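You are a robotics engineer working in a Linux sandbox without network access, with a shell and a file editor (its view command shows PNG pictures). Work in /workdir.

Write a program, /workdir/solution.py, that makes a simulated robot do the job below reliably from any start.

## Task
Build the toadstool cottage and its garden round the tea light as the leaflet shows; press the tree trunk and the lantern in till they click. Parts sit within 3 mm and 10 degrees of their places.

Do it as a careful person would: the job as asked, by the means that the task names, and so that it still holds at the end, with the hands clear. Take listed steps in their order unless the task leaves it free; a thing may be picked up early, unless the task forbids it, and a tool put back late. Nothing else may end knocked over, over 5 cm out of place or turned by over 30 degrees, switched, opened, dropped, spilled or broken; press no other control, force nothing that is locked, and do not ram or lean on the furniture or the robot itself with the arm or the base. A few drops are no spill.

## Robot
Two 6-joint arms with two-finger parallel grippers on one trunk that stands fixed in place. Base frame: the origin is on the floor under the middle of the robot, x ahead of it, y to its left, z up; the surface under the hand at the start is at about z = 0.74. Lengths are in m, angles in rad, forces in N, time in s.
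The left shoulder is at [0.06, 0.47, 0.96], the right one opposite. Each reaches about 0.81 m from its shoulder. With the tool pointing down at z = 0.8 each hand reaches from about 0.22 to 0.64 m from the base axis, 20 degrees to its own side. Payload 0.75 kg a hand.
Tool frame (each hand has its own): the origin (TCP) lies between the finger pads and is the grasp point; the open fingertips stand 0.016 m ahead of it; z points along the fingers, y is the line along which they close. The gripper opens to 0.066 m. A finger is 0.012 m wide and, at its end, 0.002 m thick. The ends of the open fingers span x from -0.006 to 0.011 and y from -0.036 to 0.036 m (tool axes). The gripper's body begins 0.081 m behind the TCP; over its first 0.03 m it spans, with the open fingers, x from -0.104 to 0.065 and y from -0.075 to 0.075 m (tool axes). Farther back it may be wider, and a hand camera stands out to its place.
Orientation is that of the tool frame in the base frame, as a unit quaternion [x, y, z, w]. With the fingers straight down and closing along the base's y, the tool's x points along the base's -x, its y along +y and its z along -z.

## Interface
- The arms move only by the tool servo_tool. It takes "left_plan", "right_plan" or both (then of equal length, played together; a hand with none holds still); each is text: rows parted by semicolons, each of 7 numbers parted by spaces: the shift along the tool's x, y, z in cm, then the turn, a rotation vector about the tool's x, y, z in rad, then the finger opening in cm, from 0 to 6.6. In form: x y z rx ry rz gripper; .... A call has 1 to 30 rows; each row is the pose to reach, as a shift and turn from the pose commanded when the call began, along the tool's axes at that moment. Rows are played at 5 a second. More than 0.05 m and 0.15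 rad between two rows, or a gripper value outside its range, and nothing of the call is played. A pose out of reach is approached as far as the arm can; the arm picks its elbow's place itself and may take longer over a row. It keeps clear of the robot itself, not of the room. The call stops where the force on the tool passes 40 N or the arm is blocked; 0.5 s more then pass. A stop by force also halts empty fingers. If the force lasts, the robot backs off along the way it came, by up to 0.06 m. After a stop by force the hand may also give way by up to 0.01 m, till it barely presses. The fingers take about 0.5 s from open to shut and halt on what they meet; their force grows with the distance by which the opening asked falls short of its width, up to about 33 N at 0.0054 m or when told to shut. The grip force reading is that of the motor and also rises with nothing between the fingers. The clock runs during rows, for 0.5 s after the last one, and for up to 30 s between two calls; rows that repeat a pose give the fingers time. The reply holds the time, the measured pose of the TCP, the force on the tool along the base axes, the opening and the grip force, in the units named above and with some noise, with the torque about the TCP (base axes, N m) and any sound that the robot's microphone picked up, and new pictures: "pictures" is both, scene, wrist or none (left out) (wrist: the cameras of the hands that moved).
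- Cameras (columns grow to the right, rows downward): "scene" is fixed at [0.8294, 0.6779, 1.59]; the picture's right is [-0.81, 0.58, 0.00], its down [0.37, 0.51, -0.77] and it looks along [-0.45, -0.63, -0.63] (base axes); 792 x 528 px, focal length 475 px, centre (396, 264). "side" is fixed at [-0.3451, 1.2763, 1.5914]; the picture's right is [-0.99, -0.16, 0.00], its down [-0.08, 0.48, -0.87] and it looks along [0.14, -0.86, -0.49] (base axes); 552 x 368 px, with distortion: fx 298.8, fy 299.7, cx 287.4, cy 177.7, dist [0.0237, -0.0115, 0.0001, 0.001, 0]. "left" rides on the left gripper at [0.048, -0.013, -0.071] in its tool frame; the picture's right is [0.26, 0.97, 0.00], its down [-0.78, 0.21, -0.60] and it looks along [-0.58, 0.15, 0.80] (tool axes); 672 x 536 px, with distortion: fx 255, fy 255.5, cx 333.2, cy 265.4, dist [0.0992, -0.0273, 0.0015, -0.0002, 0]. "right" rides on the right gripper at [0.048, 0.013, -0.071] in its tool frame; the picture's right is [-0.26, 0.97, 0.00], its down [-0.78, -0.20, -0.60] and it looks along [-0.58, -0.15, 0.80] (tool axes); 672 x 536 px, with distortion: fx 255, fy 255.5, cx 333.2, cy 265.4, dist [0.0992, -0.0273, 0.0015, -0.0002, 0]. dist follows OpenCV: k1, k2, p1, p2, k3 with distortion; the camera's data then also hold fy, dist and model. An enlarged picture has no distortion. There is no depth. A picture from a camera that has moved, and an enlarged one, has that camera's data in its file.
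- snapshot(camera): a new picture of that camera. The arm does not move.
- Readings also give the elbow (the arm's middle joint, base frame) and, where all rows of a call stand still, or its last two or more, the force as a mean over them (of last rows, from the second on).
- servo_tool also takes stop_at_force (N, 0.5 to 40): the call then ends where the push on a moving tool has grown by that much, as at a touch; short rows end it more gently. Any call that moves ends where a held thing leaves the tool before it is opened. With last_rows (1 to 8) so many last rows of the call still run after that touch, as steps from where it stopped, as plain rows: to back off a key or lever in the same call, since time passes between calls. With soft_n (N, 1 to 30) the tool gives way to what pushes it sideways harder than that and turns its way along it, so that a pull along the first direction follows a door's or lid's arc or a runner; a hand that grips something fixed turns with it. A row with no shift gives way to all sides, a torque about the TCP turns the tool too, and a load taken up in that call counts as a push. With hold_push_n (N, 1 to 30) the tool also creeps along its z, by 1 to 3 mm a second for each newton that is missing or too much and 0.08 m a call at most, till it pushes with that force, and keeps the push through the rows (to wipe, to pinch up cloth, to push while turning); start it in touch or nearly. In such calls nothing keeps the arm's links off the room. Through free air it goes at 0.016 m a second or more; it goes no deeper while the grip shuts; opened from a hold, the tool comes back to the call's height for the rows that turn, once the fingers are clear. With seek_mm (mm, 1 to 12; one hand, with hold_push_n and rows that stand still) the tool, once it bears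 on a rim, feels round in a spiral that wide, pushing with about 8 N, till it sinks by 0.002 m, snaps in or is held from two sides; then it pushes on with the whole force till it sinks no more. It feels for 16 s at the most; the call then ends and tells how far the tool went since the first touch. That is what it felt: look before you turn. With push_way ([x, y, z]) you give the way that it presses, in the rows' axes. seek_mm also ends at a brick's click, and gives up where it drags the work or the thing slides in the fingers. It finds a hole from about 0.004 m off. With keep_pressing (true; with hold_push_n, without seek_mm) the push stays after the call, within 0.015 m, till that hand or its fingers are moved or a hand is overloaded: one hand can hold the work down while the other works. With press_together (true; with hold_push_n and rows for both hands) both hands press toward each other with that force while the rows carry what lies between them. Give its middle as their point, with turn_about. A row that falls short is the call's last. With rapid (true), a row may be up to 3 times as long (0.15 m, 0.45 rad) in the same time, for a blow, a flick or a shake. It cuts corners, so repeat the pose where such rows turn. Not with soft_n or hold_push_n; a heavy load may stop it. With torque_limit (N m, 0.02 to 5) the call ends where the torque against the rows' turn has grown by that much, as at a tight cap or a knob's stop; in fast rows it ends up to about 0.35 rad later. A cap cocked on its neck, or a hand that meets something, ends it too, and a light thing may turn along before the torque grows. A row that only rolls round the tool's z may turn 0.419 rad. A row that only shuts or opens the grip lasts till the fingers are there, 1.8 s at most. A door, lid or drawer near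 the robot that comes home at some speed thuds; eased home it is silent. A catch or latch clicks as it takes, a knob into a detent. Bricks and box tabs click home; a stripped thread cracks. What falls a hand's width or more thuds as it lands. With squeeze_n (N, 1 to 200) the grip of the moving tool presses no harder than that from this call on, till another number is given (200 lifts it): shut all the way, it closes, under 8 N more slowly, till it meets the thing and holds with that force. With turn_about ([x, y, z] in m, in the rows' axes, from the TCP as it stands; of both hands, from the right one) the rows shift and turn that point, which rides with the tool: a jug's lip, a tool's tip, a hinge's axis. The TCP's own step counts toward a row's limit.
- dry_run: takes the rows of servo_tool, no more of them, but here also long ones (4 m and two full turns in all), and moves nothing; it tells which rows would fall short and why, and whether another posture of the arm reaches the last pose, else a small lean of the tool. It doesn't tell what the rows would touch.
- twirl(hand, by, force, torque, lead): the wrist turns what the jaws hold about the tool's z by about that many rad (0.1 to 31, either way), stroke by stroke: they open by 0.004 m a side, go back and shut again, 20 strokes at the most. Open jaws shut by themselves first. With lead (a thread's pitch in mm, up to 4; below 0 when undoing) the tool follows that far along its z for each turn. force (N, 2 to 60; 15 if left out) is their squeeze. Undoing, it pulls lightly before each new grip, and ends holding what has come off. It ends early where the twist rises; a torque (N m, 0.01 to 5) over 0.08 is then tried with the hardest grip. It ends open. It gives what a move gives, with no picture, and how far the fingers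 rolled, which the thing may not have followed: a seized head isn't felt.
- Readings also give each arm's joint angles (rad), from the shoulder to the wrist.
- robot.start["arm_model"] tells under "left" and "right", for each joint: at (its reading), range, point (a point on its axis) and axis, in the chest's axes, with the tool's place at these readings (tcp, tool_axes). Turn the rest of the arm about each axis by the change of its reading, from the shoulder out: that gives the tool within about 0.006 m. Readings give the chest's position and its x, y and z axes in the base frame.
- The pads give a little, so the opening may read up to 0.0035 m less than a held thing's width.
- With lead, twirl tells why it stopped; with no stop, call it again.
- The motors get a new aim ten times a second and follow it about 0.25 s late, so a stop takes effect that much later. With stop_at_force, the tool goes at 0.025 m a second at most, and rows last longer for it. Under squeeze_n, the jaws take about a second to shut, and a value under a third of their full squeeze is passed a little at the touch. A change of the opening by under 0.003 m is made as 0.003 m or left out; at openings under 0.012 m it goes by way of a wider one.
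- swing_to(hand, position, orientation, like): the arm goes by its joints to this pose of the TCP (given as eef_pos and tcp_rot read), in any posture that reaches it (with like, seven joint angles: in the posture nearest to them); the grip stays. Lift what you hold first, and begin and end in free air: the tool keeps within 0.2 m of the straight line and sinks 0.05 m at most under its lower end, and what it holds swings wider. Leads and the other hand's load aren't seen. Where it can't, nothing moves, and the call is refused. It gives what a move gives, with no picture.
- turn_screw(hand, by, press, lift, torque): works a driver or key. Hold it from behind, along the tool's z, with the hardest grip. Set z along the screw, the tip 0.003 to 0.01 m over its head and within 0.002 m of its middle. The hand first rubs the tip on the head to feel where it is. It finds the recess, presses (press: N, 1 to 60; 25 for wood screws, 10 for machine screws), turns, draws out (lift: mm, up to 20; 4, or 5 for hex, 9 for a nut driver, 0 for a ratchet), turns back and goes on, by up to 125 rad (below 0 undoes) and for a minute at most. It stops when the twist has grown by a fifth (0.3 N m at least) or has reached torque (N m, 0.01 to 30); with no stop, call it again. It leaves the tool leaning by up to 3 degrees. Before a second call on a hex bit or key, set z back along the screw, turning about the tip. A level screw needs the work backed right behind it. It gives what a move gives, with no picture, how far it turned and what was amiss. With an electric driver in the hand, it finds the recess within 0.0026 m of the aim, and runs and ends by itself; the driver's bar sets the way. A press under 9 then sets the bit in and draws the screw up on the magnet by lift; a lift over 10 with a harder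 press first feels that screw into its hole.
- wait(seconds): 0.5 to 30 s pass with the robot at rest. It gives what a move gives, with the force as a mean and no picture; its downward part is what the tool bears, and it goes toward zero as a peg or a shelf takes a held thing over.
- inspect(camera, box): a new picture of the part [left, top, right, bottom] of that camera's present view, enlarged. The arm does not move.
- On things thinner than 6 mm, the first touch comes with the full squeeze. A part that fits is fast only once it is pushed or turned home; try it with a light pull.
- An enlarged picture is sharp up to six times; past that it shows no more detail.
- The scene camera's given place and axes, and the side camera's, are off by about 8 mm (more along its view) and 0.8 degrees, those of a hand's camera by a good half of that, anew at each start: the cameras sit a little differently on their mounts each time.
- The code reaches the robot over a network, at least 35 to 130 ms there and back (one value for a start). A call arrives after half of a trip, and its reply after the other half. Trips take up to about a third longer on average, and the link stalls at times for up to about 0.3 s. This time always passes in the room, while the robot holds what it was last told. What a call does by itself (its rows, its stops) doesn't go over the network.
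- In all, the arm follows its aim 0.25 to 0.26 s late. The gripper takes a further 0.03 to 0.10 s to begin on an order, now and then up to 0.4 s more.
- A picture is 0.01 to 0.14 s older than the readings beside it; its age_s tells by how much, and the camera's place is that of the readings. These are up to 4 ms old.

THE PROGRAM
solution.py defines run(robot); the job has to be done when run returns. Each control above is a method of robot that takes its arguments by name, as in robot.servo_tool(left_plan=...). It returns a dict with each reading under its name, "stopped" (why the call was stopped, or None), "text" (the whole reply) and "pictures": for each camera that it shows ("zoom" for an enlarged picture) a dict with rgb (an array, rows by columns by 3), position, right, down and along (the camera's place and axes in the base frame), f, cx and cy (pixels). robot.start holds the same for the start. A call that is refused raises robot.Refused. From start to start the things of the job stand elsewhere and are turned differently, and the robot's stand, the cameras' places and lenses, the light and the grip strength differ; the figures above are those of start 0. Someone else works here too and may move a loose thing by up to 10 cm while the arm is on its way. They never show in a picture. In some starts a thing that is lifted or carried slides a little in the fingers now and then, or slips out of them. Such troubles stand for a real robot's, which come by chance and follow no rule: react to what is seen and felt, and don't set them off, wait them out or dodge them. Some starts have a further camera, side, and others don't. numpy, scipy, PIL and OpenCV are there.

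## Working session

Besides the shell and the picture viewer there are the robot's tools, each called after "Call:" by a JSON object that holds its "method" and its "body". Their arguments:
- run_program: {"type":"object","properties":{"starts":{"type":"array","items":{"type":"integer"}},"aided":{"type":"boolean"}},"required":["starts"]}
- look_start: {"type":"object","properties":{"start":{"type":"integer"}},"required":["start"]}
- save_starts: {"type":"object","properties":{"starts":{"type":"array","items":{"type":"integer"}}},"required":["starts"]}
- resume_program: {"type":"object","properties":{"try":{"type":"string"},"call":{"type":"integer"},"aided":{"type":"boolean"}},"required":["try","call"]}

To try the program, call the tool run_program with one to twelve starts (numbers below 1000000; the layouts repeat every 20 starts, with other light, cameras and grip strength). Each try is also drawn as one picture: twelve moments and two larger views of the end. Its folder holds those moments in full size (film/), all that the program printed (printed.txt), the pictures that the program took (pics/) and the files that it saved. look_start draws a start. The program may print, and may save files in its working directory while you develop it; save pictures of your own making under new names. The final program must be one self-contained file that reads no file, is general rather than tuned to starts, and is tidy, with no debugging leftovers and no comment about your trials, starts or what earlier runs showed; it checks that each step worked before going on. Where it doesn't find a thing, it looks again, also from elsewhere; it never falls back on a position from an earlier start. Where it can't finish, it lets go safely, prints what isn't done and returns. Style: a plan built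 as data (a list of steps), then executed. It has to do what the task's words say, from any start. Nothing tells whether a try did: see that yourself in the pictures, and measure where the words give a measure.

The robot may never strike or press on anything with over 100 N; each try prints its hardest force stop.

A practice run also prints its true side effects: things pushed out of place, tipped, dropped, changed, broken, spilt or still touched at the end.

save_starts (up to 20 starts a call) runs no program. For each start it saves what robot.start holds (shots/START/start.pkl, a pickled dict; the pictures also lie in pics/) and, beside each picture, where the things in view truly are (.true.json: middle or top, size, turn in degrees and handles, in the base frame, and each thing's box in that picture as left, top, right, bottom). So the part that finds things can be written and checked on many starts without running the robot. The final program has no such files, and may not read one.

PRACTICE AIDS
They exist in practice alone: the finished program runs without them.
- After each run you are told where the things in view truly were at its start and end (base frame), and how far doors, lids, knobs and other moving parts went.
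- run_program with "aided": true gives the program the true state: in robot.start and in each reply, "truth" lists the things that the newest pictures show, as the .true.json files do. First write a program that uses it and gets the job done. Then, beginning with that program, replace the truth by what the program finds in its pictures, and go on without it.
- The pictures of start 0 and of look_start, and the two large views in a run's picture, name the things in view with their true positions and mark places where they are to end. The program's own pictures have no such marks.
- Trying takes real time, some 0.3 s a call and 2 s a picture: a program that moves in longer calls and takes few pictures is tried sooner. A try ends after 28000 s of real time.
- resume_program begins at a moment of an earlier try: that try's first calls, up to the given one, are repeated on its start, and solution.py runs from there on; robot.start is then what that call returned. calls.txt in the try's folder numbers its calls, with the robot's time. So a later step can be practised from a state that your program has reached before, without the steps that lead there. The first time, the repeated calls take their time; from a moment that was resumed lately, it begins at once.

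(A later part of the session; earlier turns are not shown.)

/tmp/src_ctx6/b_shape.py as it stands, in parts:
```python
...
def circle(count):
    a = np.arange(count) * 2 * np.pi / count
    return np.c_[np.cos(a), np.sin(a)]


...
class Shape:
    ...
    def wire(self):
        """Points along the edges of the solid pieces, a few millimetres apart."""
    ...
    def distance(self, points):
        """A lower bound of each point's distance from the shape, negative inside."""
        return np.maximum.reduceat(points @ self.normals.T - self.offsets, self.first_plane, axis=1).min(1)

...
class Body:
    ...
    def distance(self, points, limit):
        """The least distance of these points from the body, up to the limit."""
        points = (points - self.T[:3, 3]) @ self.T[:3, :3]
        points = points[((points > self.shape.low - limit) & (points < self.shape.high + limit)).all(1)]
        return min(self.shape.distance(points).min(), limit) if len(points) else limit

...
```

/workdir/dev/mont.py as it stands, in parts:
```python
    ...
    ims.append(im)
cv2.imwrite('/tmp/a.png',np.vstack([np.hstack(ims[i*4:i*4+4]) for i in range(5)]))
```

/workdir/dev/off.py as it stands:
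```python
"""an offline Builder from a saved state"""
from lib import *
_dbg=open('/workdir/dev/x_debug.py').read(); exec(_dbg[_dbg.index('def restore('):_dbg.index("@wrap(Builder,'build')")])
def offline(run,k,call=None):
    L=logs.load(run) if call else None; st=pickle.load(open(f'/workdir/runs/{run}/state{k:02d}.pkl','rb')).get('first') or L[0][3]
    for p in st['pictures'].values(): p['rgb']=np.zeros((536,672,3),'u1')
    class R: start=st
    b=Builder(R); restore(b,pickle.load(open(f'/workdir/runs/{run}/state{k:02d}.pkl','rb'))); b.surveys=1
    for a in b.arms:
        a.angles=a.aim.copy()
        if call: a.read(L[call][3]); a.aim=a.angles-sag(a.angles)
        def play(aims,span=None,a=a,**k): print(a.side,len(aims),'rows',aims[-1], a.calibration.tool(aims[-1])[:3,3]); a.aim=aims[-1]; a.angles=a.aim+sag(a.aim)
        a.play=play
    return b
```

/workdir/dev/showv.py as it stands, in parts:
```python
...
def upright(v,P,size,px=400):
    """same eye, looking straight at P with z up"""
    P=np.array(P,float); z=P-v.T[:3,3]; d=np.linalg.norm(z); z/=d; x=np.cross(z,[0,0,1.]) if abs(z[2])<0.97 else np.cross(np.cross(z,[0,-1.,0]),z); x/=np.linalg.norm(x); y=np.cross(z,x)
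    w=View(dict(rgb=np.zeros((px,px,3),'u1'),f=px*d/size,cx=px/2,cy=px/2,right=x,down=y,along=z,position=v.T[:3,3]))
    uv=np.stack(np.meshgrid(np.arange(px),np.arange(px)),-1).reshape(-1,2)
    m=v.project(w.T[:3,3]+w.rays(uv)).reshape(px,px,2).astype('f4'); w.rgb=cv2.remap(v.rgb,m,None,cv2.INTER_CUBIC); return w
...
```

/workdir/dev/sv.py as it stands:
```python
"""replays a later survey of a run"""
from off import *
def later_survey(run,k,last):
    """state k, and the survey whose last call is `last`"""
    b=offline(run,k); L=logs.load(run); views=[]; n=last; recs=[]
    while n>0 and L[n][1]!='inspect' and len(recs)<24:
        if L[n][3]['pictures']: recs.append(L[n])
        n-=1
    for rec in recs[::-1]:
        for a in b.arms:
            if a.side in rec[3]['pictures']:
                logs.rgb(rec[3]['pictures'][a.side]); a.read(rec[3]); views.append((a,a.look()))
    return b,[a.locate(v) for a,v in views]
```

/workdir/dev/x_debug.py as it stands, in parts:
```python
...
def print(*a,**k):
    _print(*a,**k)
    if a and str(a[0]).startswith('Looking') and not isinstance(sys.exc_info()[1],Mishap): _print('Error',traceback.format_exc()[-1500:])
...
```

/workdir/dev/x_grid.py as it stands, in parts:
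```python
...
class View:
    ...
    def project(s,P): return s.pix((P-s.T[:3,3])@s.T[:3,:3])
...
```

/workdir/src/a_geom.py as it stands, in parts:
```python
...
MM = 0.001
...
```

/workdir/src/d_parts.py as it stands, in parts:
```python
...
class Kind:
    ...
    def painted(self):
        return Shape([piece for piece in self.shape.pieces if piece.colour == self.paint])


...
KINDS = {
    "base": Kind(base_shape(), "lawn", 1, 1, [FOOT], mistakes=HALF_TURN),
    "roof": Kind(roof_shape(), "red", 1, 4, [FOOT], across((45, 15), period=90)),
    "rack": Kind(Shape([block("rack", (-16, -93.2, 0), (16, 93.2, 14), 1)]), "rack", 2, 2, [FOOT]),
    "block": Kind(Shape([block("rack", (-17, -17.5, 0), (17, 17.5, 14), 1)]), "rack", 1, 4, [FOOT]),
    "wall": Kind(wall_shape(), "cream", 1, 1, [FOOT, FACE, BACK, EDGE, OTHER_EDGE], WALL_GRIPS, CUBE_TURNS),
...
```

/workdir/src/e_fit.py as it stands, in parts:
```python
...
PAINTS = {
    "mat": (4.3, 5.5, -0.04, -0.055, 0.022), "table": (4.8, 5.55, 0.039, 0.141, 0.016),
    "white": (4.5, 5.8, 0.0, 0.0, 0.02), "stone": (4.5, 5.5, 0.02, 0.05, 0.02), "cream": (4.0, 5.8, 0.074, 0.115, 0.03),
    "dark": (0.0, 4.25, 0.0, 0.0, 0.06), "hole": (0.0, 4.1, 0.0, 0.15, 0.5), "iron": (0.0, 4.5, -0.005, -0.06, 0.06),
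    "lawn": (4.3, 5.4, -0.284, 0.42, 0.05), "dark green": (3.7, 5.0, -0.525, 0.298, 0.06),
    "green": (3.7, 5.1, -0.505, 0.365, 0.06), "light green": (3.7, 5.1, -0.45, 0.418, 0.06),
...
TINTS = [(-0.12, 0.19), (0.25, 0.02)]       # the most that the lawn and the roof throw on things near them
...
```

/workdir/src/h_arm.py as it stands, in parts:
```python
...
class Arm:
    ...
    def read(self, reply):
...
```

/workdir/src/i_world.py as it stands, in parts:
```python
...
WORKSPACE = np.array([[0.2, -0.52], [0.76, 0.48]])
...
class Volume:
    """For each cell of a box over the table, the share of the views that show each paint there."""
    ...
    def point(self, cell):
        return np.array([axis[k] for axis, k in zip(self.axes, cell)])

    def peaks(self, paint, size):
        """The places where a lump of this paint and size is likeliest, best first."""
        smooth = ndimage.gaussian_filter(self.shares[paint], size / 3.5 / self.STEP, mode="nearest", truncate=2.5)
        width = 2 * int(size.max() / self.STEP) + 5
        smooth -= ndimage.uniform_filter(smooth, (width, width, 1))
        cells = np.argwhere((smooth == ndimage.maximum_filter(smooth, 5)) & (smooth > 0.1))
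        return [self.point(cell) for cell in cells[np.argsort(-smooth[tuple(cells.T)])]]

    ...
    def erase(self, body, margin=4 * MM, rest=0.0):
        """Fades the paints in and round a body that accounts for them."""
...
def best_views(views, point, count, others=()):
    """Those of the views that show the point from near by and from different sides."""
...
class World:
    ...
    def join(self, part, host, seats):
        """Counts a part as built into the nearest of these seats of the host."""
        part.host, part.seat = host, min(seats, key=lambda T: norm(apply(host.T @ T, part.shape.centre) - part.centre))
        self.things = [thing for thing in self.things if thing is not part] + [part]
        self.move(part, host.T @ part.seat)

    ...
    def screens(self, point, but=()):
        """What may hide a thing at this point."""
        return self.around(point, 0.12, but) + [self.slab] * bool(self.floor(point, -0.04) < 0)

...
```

```bash
cd /workdir; cat > dev/slips.py <<'E'
import sys,glob,re
for d in sorted(glob.glob('/workdir/runs/0[12]*_start*')):
    if int(d.split('/')[-1][:3])<20: continue
    t=open(d+'/printed.txt').read().splitlines(); last=[]; part=''
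    for i,l in enumerate(t):
        if 'PICK' in l: last=['PICK']; part=l.split('PICK')[1].split('[')[0]
        elif re.search(r'\] +(held|PLACE|height|settle|slide|press)',l): last.append(re.search(r'\] +(held|PLACE|height|settle|slide|press)',l)[1][:4])
        elif l.startswith(('Looking anew','Once more')) and 'left the tool' in l:
            nxt=next((x for x in t[i:] if 'SURVEY' in x),'')
            k=last.index('held') if 'held' in last else 0
            print(d.split('/')[-1],part,' '.join(last[k:])[:60],'|',re.search(r'row \d+',l)[0],'|',re.sub(r"\.0|[' ]",'',nxt.split('new:')[-1].split('moved')[0])[:100])
E
dev/py dev/slips.py
```

```text
022_start0  trunk right  PICK slid slid PLAC heig heig heig slid heig heig heig heig  | row 10 | [(spot,[620,-236,-5])]lack[roof,wall,trunk,spot]
022_start11  trunk right  PICK slid slid slid slid PLAC heig heig heig slid heig slid  | row 7 | [(trunk,[482,-197,45])]lack[roof,wall]Traceback (most recent call last):
  File "/workdir/dev/slips.py", line 11, in <module>
    print(d.split('/')[-1],part,' '.join(last[k:])[:60],'|',re.search(r'row \d+',l)[0],'|',re.sub(r"\.0|[' ]",'',nxt.split('new:')[-1].split('moved')[0])[:100])
                                                            ~~~~~~~~~~~~~~~~~~~~~~~^^^
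TypeError: 'NoneType' object is not subscriptable
```

```bash
cd /workdir; sed -i "s/re.search(r'row \\\\d+',l)\[0\]/re.findall(r'row \\\\d+',l)/; s/<20/<23/; s/k=last.index('held') if 'held' in last else 0/k=max(0,len(last)-9)/; s/(held|PLACE/(fingers|PLACE/g" dev/slips.py; dev/py dev/slips.py; grep -h "Looking anew.*not where" runs/02[4-6]*/printed.txt | sort | uniq -c
```

```text
025_start27  lantern right  slid heig slid heig pres pres pres pres slid | ['row 4'] | 
025_start32  lantern left  heig slid heig slid heig pres pres pres slid | ['row 5'] | [(lantern,[494,-58,39])]lack[]
025_start32  lantern right  PLAC heig slid heig pres pres pres pres slid | ['row 3'] | [(lantern,[493,-58,39])]lack[]
025_start32  lantern right  PLAC heig slid heig pres pres pres pres slid | ['row 3'] | [(lantern,[493,-58,39])]lack[]
025_start32  lantern right  fing PLAC heig slid heig pres pres pres slid | ['row 5'] | [(lantern,[493,-58,39])]lack[]
025_start32  lantern right  PLAC heig slid heig pres pres pres pres slid | ['row 4'] | [(lantern,[493,-58,39])]lack[]
025_start36  lantern right  heig slid heig slid heig pres pres pres slid | ['row 5'] | [(lantern,[495,-12,39])]lack[]
025_start36  lantern right  PLAC heig slid heig pres pres pres pres slid | ['row 4'] | [(lantern,[506,-9,42])]lack[]
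025_start36  lantern right  heig slid heig slid heig pres pres pres slid | ['row 5'] | [(lantern,[495,-12,39])]lack[]
025_start36  lantern right  PLAC heig slid heig pres pres pres pres slid | ['row 3'] | [(lantern,[495,-12,39])]lack[]
025_start36  lantern right  PLAC heig slid heig pres pres pres pres slid | ['row 4'] | [(lantern,[495,-12,39])]lack[]
025_start36  lantern right  PLAC heig slid heig pres pres pres pres slid | ['row 4'] | [(lantern,[495,-12,38])]lack[]
025_start36  lantern right  slid fing PLAC heig pres pres pres pres slid | ['row 4'] | 
025_start38  large tier right  PICK sett slid fing slid PLAC heig slid | ['row 12'] | [(largetier,[579,-49,16])]lack[]
026_start46  fence left  PICK slid fing slid PLAC | ['row 24'] | [(fence,[428,109,3])]lack[]
026_start51  roof right  PLAC heig sett heig slid PLAC heig sett heig | ['row 4'] | []lack[roof,window]
026_start56  large tier right  slid sett slid fing slid PLAC heig sett heig | ['row 4'] | 
026_start59  spot left  heig sett heig sett heig sett heig sett heig | ['row 4'] | [(spot,[296,153,3])]lack[]
026_start59  small tier left  heig sett heig sett heig slid PLAC heig slid | ['row 10'] | [(smalltier,[549,-61,12])]lack[]
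027_start66  fence right  PICK sett slid fing slid PLAC | ['row 6'] | [(spot,[393,-51,10],179),(fence,[382,-156,4],92)]lack[spot]
027_start66  fence right  PICK sett slid fing slid PLAC | ['row 8'] | [(fence,[441,-51,28],7),(spot,[463,-51,20],5)]lack[roof,fence,spot]
027_start67  roof right  PICK sett slid fing | ['row 8'] | [(roof,[459,-144,25],0),(rack,[540,279,8],1)]lack[spot]
027_start70  fence left  PICK sett slid fing slid PLAC | ['row 5'] | [(fence,[359,-140,3],91)]lack[]
      1 Looking anew, as the base is not where it was expected.
      1 Looking anew, as the door is not where it was expected.
      1 Looking anew, as the fence is not where it was expected.
      1 Looking anew, as the lantern is not where it was expected.
      2 Looking anew, as the large tier is not where it was expected.
      1 Looking anew, as the medium tier is not where it was expected.
      5 Looking anew, as the roof is not where it was expected.
      1 Looking anew, as the small tier is not where it was expected.
      2 Looking anew, as the spot is not where it was expected.
      1 Looking anew, as the tea light is not where it was expected.
      4 Looking anew, as the trunk is not where it was expected.
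      1 Looking anew, as the wall is not where it was expected.
```

```bash
cd /workdir; cat > dev/see.py <<'E'
"""see.py run:state:last:[x,y,z] ... : four views of a place from a survey, one row for each"""
from sv import *
rows=[]
for a in sys.argv[1:]:
    run,k,last,p=a.split(':'); b,views=later_survey('027_start'+run if len(run)<4 else run,int(k),int(last)); p=np.array(eval(p))*MM
    vs=best_views(views,p,5,[t for t in b.world.screens(p) if t.distance(p[None],1)>3*MM]); ims=[upright(v,p,0.11,300).rgb[:,:,::-1].copy() for v in vs]; ims+=[np.zeros((300,300,3),'u1')]*(5-len(ims))
    cv2.putText(ims[0],a,(3,15),0,0.5,(0,0,255),1); rows.append(np.hstack(ims))
cv2.imwrite('/tmp/a.png',np.vstack(rows))
E
time dev/py dev/see.py 62:102:291:[606,13,50] 71:104:337:[496,-76,50] 76:103:334:[538,96,53] 74:103:335:[483,-72,27] 73:102:280:[537,48,48]
```

```text
real	0m34.886s
user	0m33.859s
sys	0m3.622s
```

View /tmp/a.png

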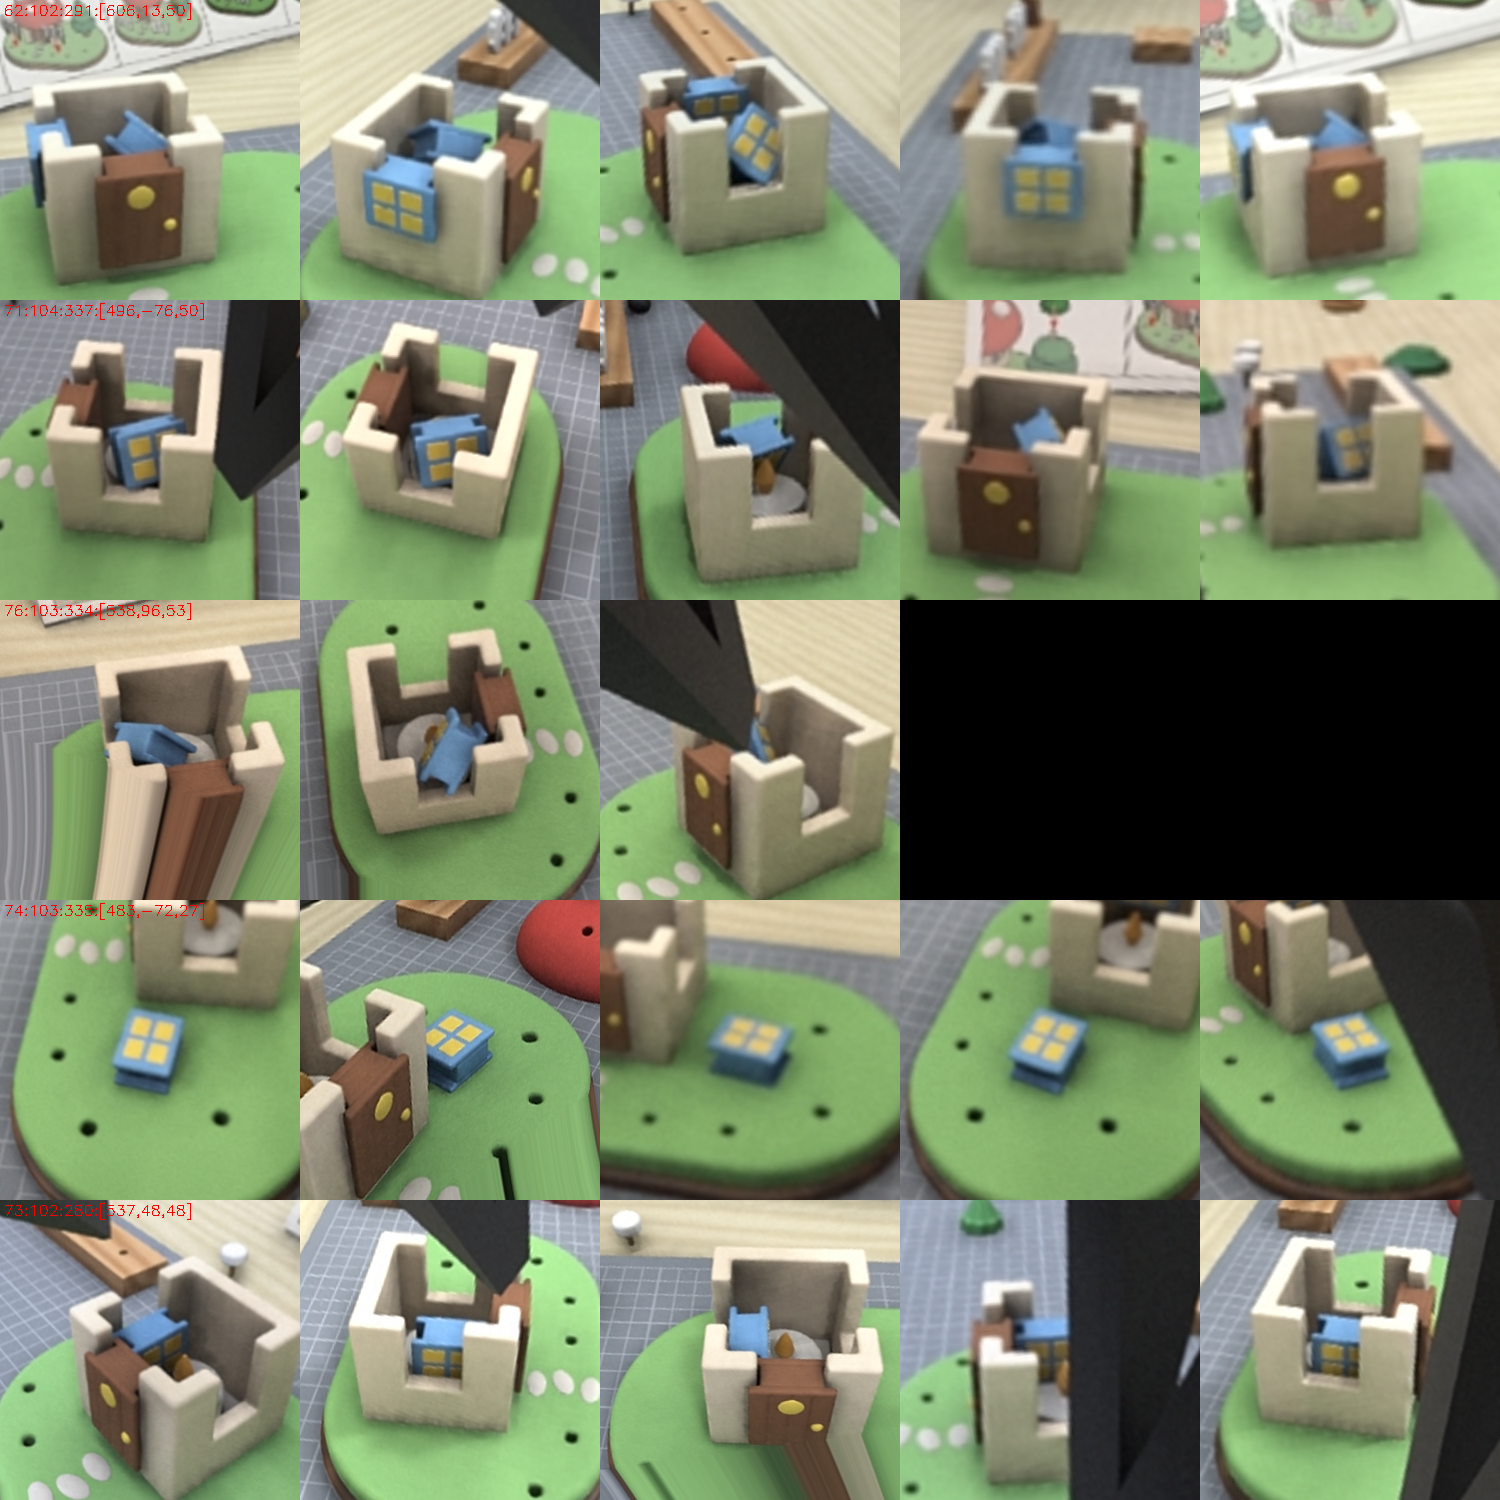

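```bash
cd /workdir; for s in 62 66 68 74 71; do echo $s; grep -n "DROPPED fence" -B3 runs/027_start$s/printed.txt | grep -E "PLACE|DROPPED" | cut -c1-120; grep "PLACE fence" runs/027_start$s/printed.txt | cut -c1-70| head -3;  done; for s in 66 67 73 74 68 62; do echo $s; grep -E "DROPPED spot|PLACE spot|SURVEY" runs/027_start$s/printed.txt | grep -B1 -A2 "DROPPED spot" | cut -c1-160; done; ls runs/027_start66 | grep -v -E "^m[0-9]|state"
```

```text
62
621:[1153] DROPPED fence
[1146] PLACE fence [548.25 -17.95   9.56] tilt 33 drop 0 open 51.7 q [
[1201] PLACE fence [548.76 -17.66  10.28] tilt 40 drop 0 open 47.2 q [
[1280] PLACE fence [548.88 -17.71   9.88] tilt 39 drop 0 open 18.6 q [
66
799:[1479] DROPPED fence
[1472] PLACE fence [488.24 -18.13   9.6 ] tilt 24 drop 0 open 18.4 q [
[1522] PLACE fence [488.35 -17.98  10.83] tilt 30 drop 0 open 18.4 q [
[1550] PLACE fence [488.35 -17.98  10.83] tilt 34 drop 0 open 13.9 q [
68
725:[1312] DROPPED fence
[1236] PLACE fence [438.62 -18.58  10.43] tilt 22 drop 0 open 18.5 q [
[1282] PLACE fence [396.68 153.05   3.57] tilt 46 drop 0 open 51.5 q [
[1304] PLACE fence [446.34  62.01   9.82] tilt 52 drop 0 open 51.5 q [
74
581:[1071] DROPPED fence
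[991] PLACE fence [448.53 -57.91  10.12] tilt 22 drop 0 open 18.7 q [0
[1044] PLACE fence [390.68 144.05   3.57] tilt 45 drop 0 open 51.6 q [
[1062] PLACE fence [456.45  21.99  10.33] tilt 52 drop 0 open 51.6 q [
71
634:[1172] DROPPED fence
657:[1220] DROPPED fence
[1164] PLACE fence [ 438.04 -107.93    9.9 ] tilt 23 drop 0 open 18.6 
[1213] PLACE fence [445.69 -27.65  10.3 ] tilt 14 drop 0 open 51.6 q [
[1295] PLACE fence [445.93 -27.65  10.28] tilt 32 drop 0 open 51.6 q [
66
[627] PLACE spot [542.35  46.2   79.32] tilt 34 drop 0 open 27.7 q [-0.59  0.87  1.   -0.49  0.96  1.09]
[634] DROPPED spot
[663] SURVEY 106 new: [('spot', [562.0, 156.0, 10.0], 180)] lack [] moved []
[674] PLACE spot [520.23  24.3   79.51] tilt 34 drop 0 open 27.4 q [-0.94  0.88  0.97  0.61  1.   -1.15]
--
[733] PLACE spot [563.97  24.19  79.75] tilt 49 drop 3 open 27.7 q [-0.91  1.    0.86  0.91  0.91 -1.32]
[741] DROPPED spot
[770] SURVEY 107 new: [] lack ['spot'] moved []
[785] PLACE spot [542.18   2.58  79.44] tilt 34 drop 3 open 27.7 q [ 0.87  0.9   0.92 -0.43  0.85  1.77]
[826] PLACE spot [542.64  46.39  79.59] tilt 32 drop 0 open 27.7 q [-0.6   0.89  0.94 -0.45  1.    0.67]
[833] DROPPED spot
[861] SURVEY 108 new: [('spot', [572.0, 186.0, 10.0], 179)] lack ['spot'] moved []
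[872] PLACE spot [375.3  138.98   8.3 ] tilt 52 drop 0 open 27.7 q [-1.16  0.82  1.64  1.1   1.17 -2.36]
67
[543] PLACE spot [482.35 106.32  79.73] tilt 21 drop 0 open 27.9 q [-0.59  0.72  1.2  -0.39  1.08  1.37]
[551] DROPPED spot
[579] SURVEY 106 new: [('rack', [540.0, -167.0, 7.0], 4), ('spot', [475.0, 165.0, 10.0], 179)] lack ['spot'] moved [('door', 1.5), ('window', 1.7)]
[592] PLACE spot [482.16 105.76  79.52] tilt 22 drop 3 open 27.7 q [-0.58  0.71  1.21 -0.4   1.07  1.18]
73
[720] PLACE spot [520.02  34.19  79.55] tilt 34 drop 3 open 27.9 q [-0.91  0.8   1.11  0.53  0.85 -0.98]
[727] DROPPED spot
[756] SURVEY 108 new: [('spot', [403.0, 19.0, 10.0], 178)] lack [] moved []
[771] PLACE spot [520.39  34.67  79.52] tilt 36 drop 0 open 27.6 q [-0.94  0.85  1.04  0.6   0.93 -1.02]
--
[893] PLACE spot [542.53  11.95  79.42] tilt 49 drop 3 open 27.6 q [ 0.59  0.89  1.07  0.93  0.77 -1.12]
[901] DROPPED spot
[930] SURVEY 109 new: [] lack ['spot'] moved []
[945] PLACE spot [375.3  135.98   8.3 ] tilt 53 drop 0 open 27.9 q [-1.17  0.82  1.62  1.03  1.14 -2.33]
74
[612] PLACE spot [525.37 -16.42  79.43] tilt 25 drop 3 open 27.9 q [0.74 0.9  0.88 0.09 1.01 0.24]
[620] DROPPED spot
[648] SURVEY 108 new: [] lack ['spot'] moved [('spot', 1.6)]
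[673] SURVEY 109 new: [] lack ['spot'] moved [('rack', 2.0)]
68
[493] PLACE spot [470.24  23.84  79.61] tilt 21 drop 0 open 27.5 q [-0.91  0.8   1.04  0.24  1.08 -1.04]
[500] DROPPED spot
[529] SURVEY 106 new: [('spot', [408.0, 22.0, 10.0], 179)] lack [] moved []
[539] PLACE spot [469.88  23.64  79.87] tilt 21 drop 0 open 27.5 q [-0.91  0.8   1.04  0.25  1.08 -1.05]
[578] PLACE spot [491.89  45.53  79.89] tilt 15 drop 3 open 27.8 q [-0.7   0.77  1.07 -0.19  1.06 -2.11]
[586] DROPPED spot
[615] SURVEY 107 new: [] lack ['spot'] moved [('roof', 1.6), ('spot', 1.7)]
[624] PLACE spot [490.73  45.95  80.66] tilt 11 drop 3 open 27.8 q [-0.76  0.81  0.98 -0.01  1.16 -2.07]
--
[684] PLACE spot [492.14   1.53  79.53] tilt 41 drop 3 open 27.8 q [-0.65  0.84  1.09 -0.8   0.86  1.28]
[692] DROPPED spot
[721] SURVEY 108 new: [('spot', [518.0, -129.0, 10.0], 180)] lack ['spot'] moved []
[731] PLACE spot [ 389.7  -146.02    8.3 ] tilt 53 drop 0 open 27.9 q [ 0.51  1.01  1.21  0.7   1.56 -2.3 ]
62
[621] PLACE spot [624.56  24.15  79.61] tilt 69 drop 3 open 23.1 q [-0.49  1.09  0.89 -1.38  0.78  1.35]
[628] DROPPED spot
[657] SURVEY 107 new: [] lack ['window', 'spot'] moved [('spot', 1.9), ('spot', 1.8)]
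[682] SURVEY 108 new: [('spot', [655.0, 121.0, 10.0], 114)] lack ['window'] moved []
calls.txt
film
film.png
log.pkl
notes.pkl
pics
printed.txt
solution.py
```

```bash
cd /workdir; time dev/py dev/see.py 66:117:1508:[488,-18,30] 68:116:1341:[446,62,30] 74:115:1101:[456,22,30] 64:116:1733:[507,118,36] 62:115:1365:[549,-18,30]
```

```text
real	0m35.873s
user	0m34.809s
sys	0m3.914s
```

View /tmp/a.png

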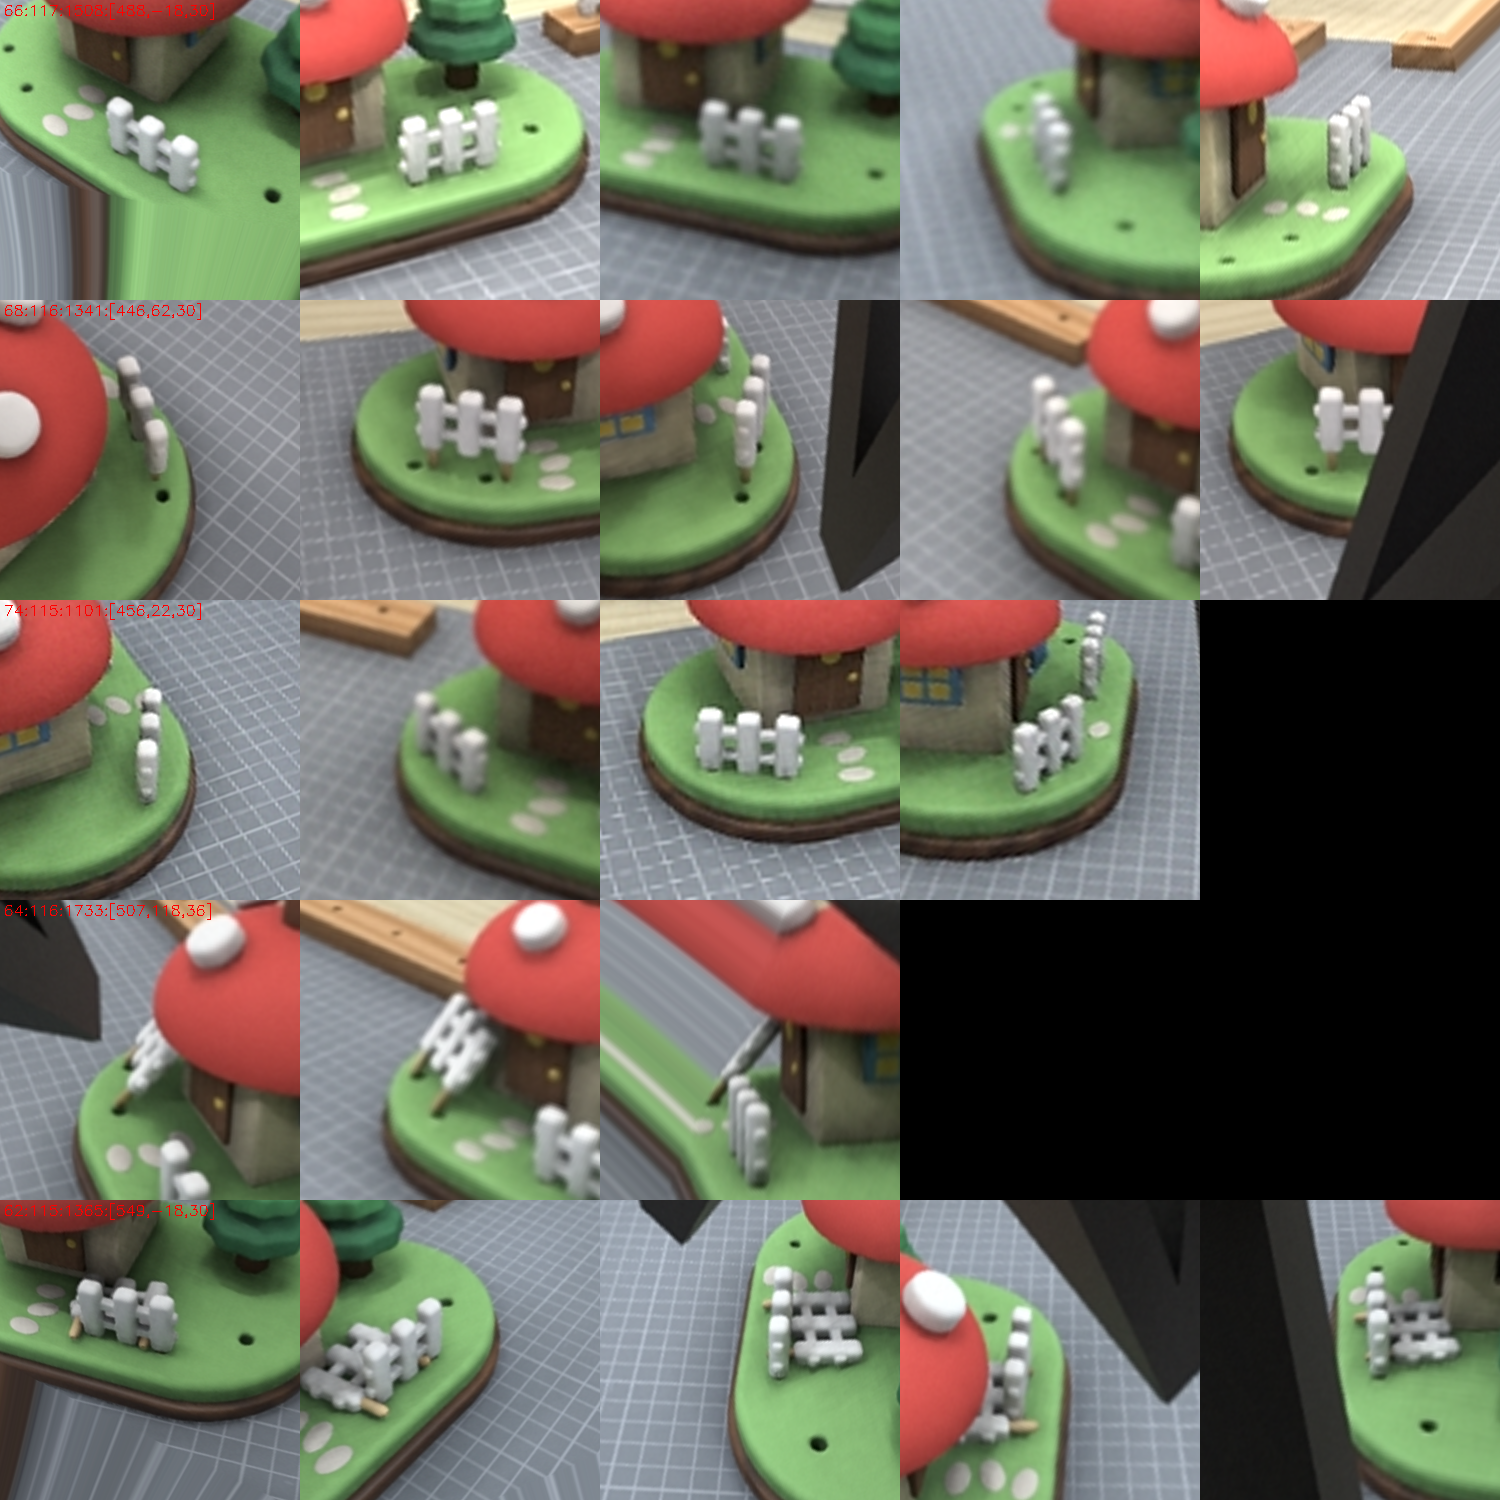

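```bash
cd /workdir; cat > /tmp/pk.py <<'E'
from sv import *
for a in sys.argv[1:]:
    run,k,last,name,p=a.split(':'); b,views=later_survey('027_start'+run,int(k),int(last)); W=b.world; p=np.array(eval(p))*MM
    for tints in ((),TINTS):
        if tints:
            _u=unlikeness; unlikeness=lambda t,paint,ti=(): _u(t,paint,TINTS[:1] if paint is PAINTS['white'] else ())
        vol=Volume(views,WORKSPACE,0.125)
        if tints: unlikeness=_u
        for l in W.leaflets: vol.erase(l,0); vol.erase(l,0.04,0.5)
        vol.erase(W.slab,-MM)
        for t in W.things:
            if t.host or t.name!=name: vol.erase(t)
        kind=KINDS[name]; size=kind.painted.high-kind.painted.low
        smooth = ndimage.gaussian_filter(vol.shares[kind.paint], size / 3.5 / vol.STEP, mode="nearest", truncate=2.5); width = 2 * int(size.max() / vol.STEP) + 5
        smooth -= ndimage.uniform_filter(smooth, (width, width, 1)); cell=lambda q:tuple(np.round((q-vol.point((0,0,0)))/vol.STEP).astype(int))
        c=cell(p); w=tuple(slice(max(i-6,0),i+7) for i in c)
        print(a,bool(tints),'there %.2f raw %.2f'%(smooth[w].max(),vol.shares[kind.paint][w].max()),[(np.round(q*1e3).astype(int).tolist(),round(float(smooth[cell(q)]),2)) for q in vol.peaks(kind.paint,size)[:8]])
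E
cp /tmp/pk.py dev/pk.py; time dev/py dev/pk.py 66:117:1508:fence:[488,-18,33] 68:116:1341:fence:[446,58,43] 74:115:1101:fence:[456,22,33] 2>&1 | cut -c1-400
```

```text
66:117:1508:fence:[488,-18,33] False there 0.36 raw 0.92 [([599, -163, 30], 0.58), ([308, 92, -6], 0.43), ([335, 479, 39], 0.41), ([692, -148, 30], 0.39), ([362, -403, 123], 0.39), ([701, -208, 33], 0.39), ([404, -490, 78], 0.38), ([488, -16, 39], 0.36)]
66:117:1508:fence:[488,-18,33] True there 0.36 raw 0.92 [([599, -163, 30], 0.58), ([308, 92, -6], 0.43), ([335, 479, 39], 0.41), ([692, -148, 30], 0.39), ([362, -403, 123], 0.39), ([701, -208, 33], 0.39), ([404, -490, 78], 0.38), ([488, -16, 39], 0.36)]
68:116:1341:fence:[446,58,43] False there 0.36 raw 0.92 [([368, -490, 87], 0.44), ([656, -166, 33], 0.44), ([656, -214, 30], 0.43), ([662, -43, 36], 0.43), ([659, -118, 33], 0.43), ([704, -223, 123], 0.42), ([611, -46, 123], 0.4), ([725, -211, 105], 0.39)]
68:116:1341:fence:[446,58,43] True there 0.36 raw 0.92 [([368, -490, 87], 0.44), ([656, -166, 33], 0.44), ([656, -214, 30], 0.43), ([662, -43, 36], 0.43), ([659, -118, 33], 0.43), ([704, -223, 123], 0.42), ([611, -46, 123], 0.4), ([725, -211, 105], 0.39)]
74:115:1101:fence:[456,22,33] False there 0.32 raw 0.79 [([668, -175, 33], 0.45), ([704, 479, 78], 0.43), ([662, 8, 123], 0.41), ([593, -487, 105], 0.4), ([635, 170, 123], 0.39), ([719, -265, 81], 0.38), ([353, -457, 75], 0.37), ([710, -214, 75], 0.37)]
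74:115:1101:fence:[456,22,33] True there 0.32 raw 0.79 [([668, -175, 33], 0.45), ([704, 479, 78], 0.43), ([662, 8, 123], 0.41), ([593, -487, 105], 0.4), ([635, 170, 123], 0.39), ([719, -265, 81], 0.38), ([353, -457, 75], 0.37), ([710, -214, 75], 0.37)]
real	0m58.656s
user	0m58.048s
sys	0m2.536s
```

```bash
cd /workdir; cat > /tmp/lf.py <<'E'
from sv import *
b,views=later_survey('027_start74',108,648); W=b.world
print(W.mat*1e3,[np.round(l.shape.points*1e3) for l in W.leaflets][0][[0,1,2,3,4,5]],len(W.leaflets),[(t.name,t.centre*1e3) for t in W.things if t.name in('base','spot')])
ims=[]
for v in [views[i] for i in (2,5,6,8,14,17)]:
    im=v.rgb[:,:,::-1].copy()
    for l in W.leaflets:
        for p in v.project(l.shape.wire[::5]): cv2.circle(im,tuple(np.int32(p)),1,(0,0,255),-1)
    ims.append(im)
cv2.imwrite('/tmp/a.png',np.vstack([np.hstack(ims[:3]),np.hstack(ims[3:])]))
E
cp /tmp/lf.py dev/tmp.py; dev/py dev/tmp.py
```

```text
[[ 280. -380.]
 [ 600.  300.]] [[758.  -4.  -9.]
 [758. 122.  -9.]
 [737. 122.  -9.]
 [701. 119.  -9.]
 [671. 116.  -9.]
 [668. 110.  -9.]] 1 [('base', array([490.08, -39.82,  13.29])), ('spot', array([541.  , -14.07, 105.98])), ('spot', array([503.3 ,  10.25,  88.74])), ('spot', array([476.9 , -16.51,  88.53])), ('spot', array([503.65, -42.91,  88.44]))]
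```

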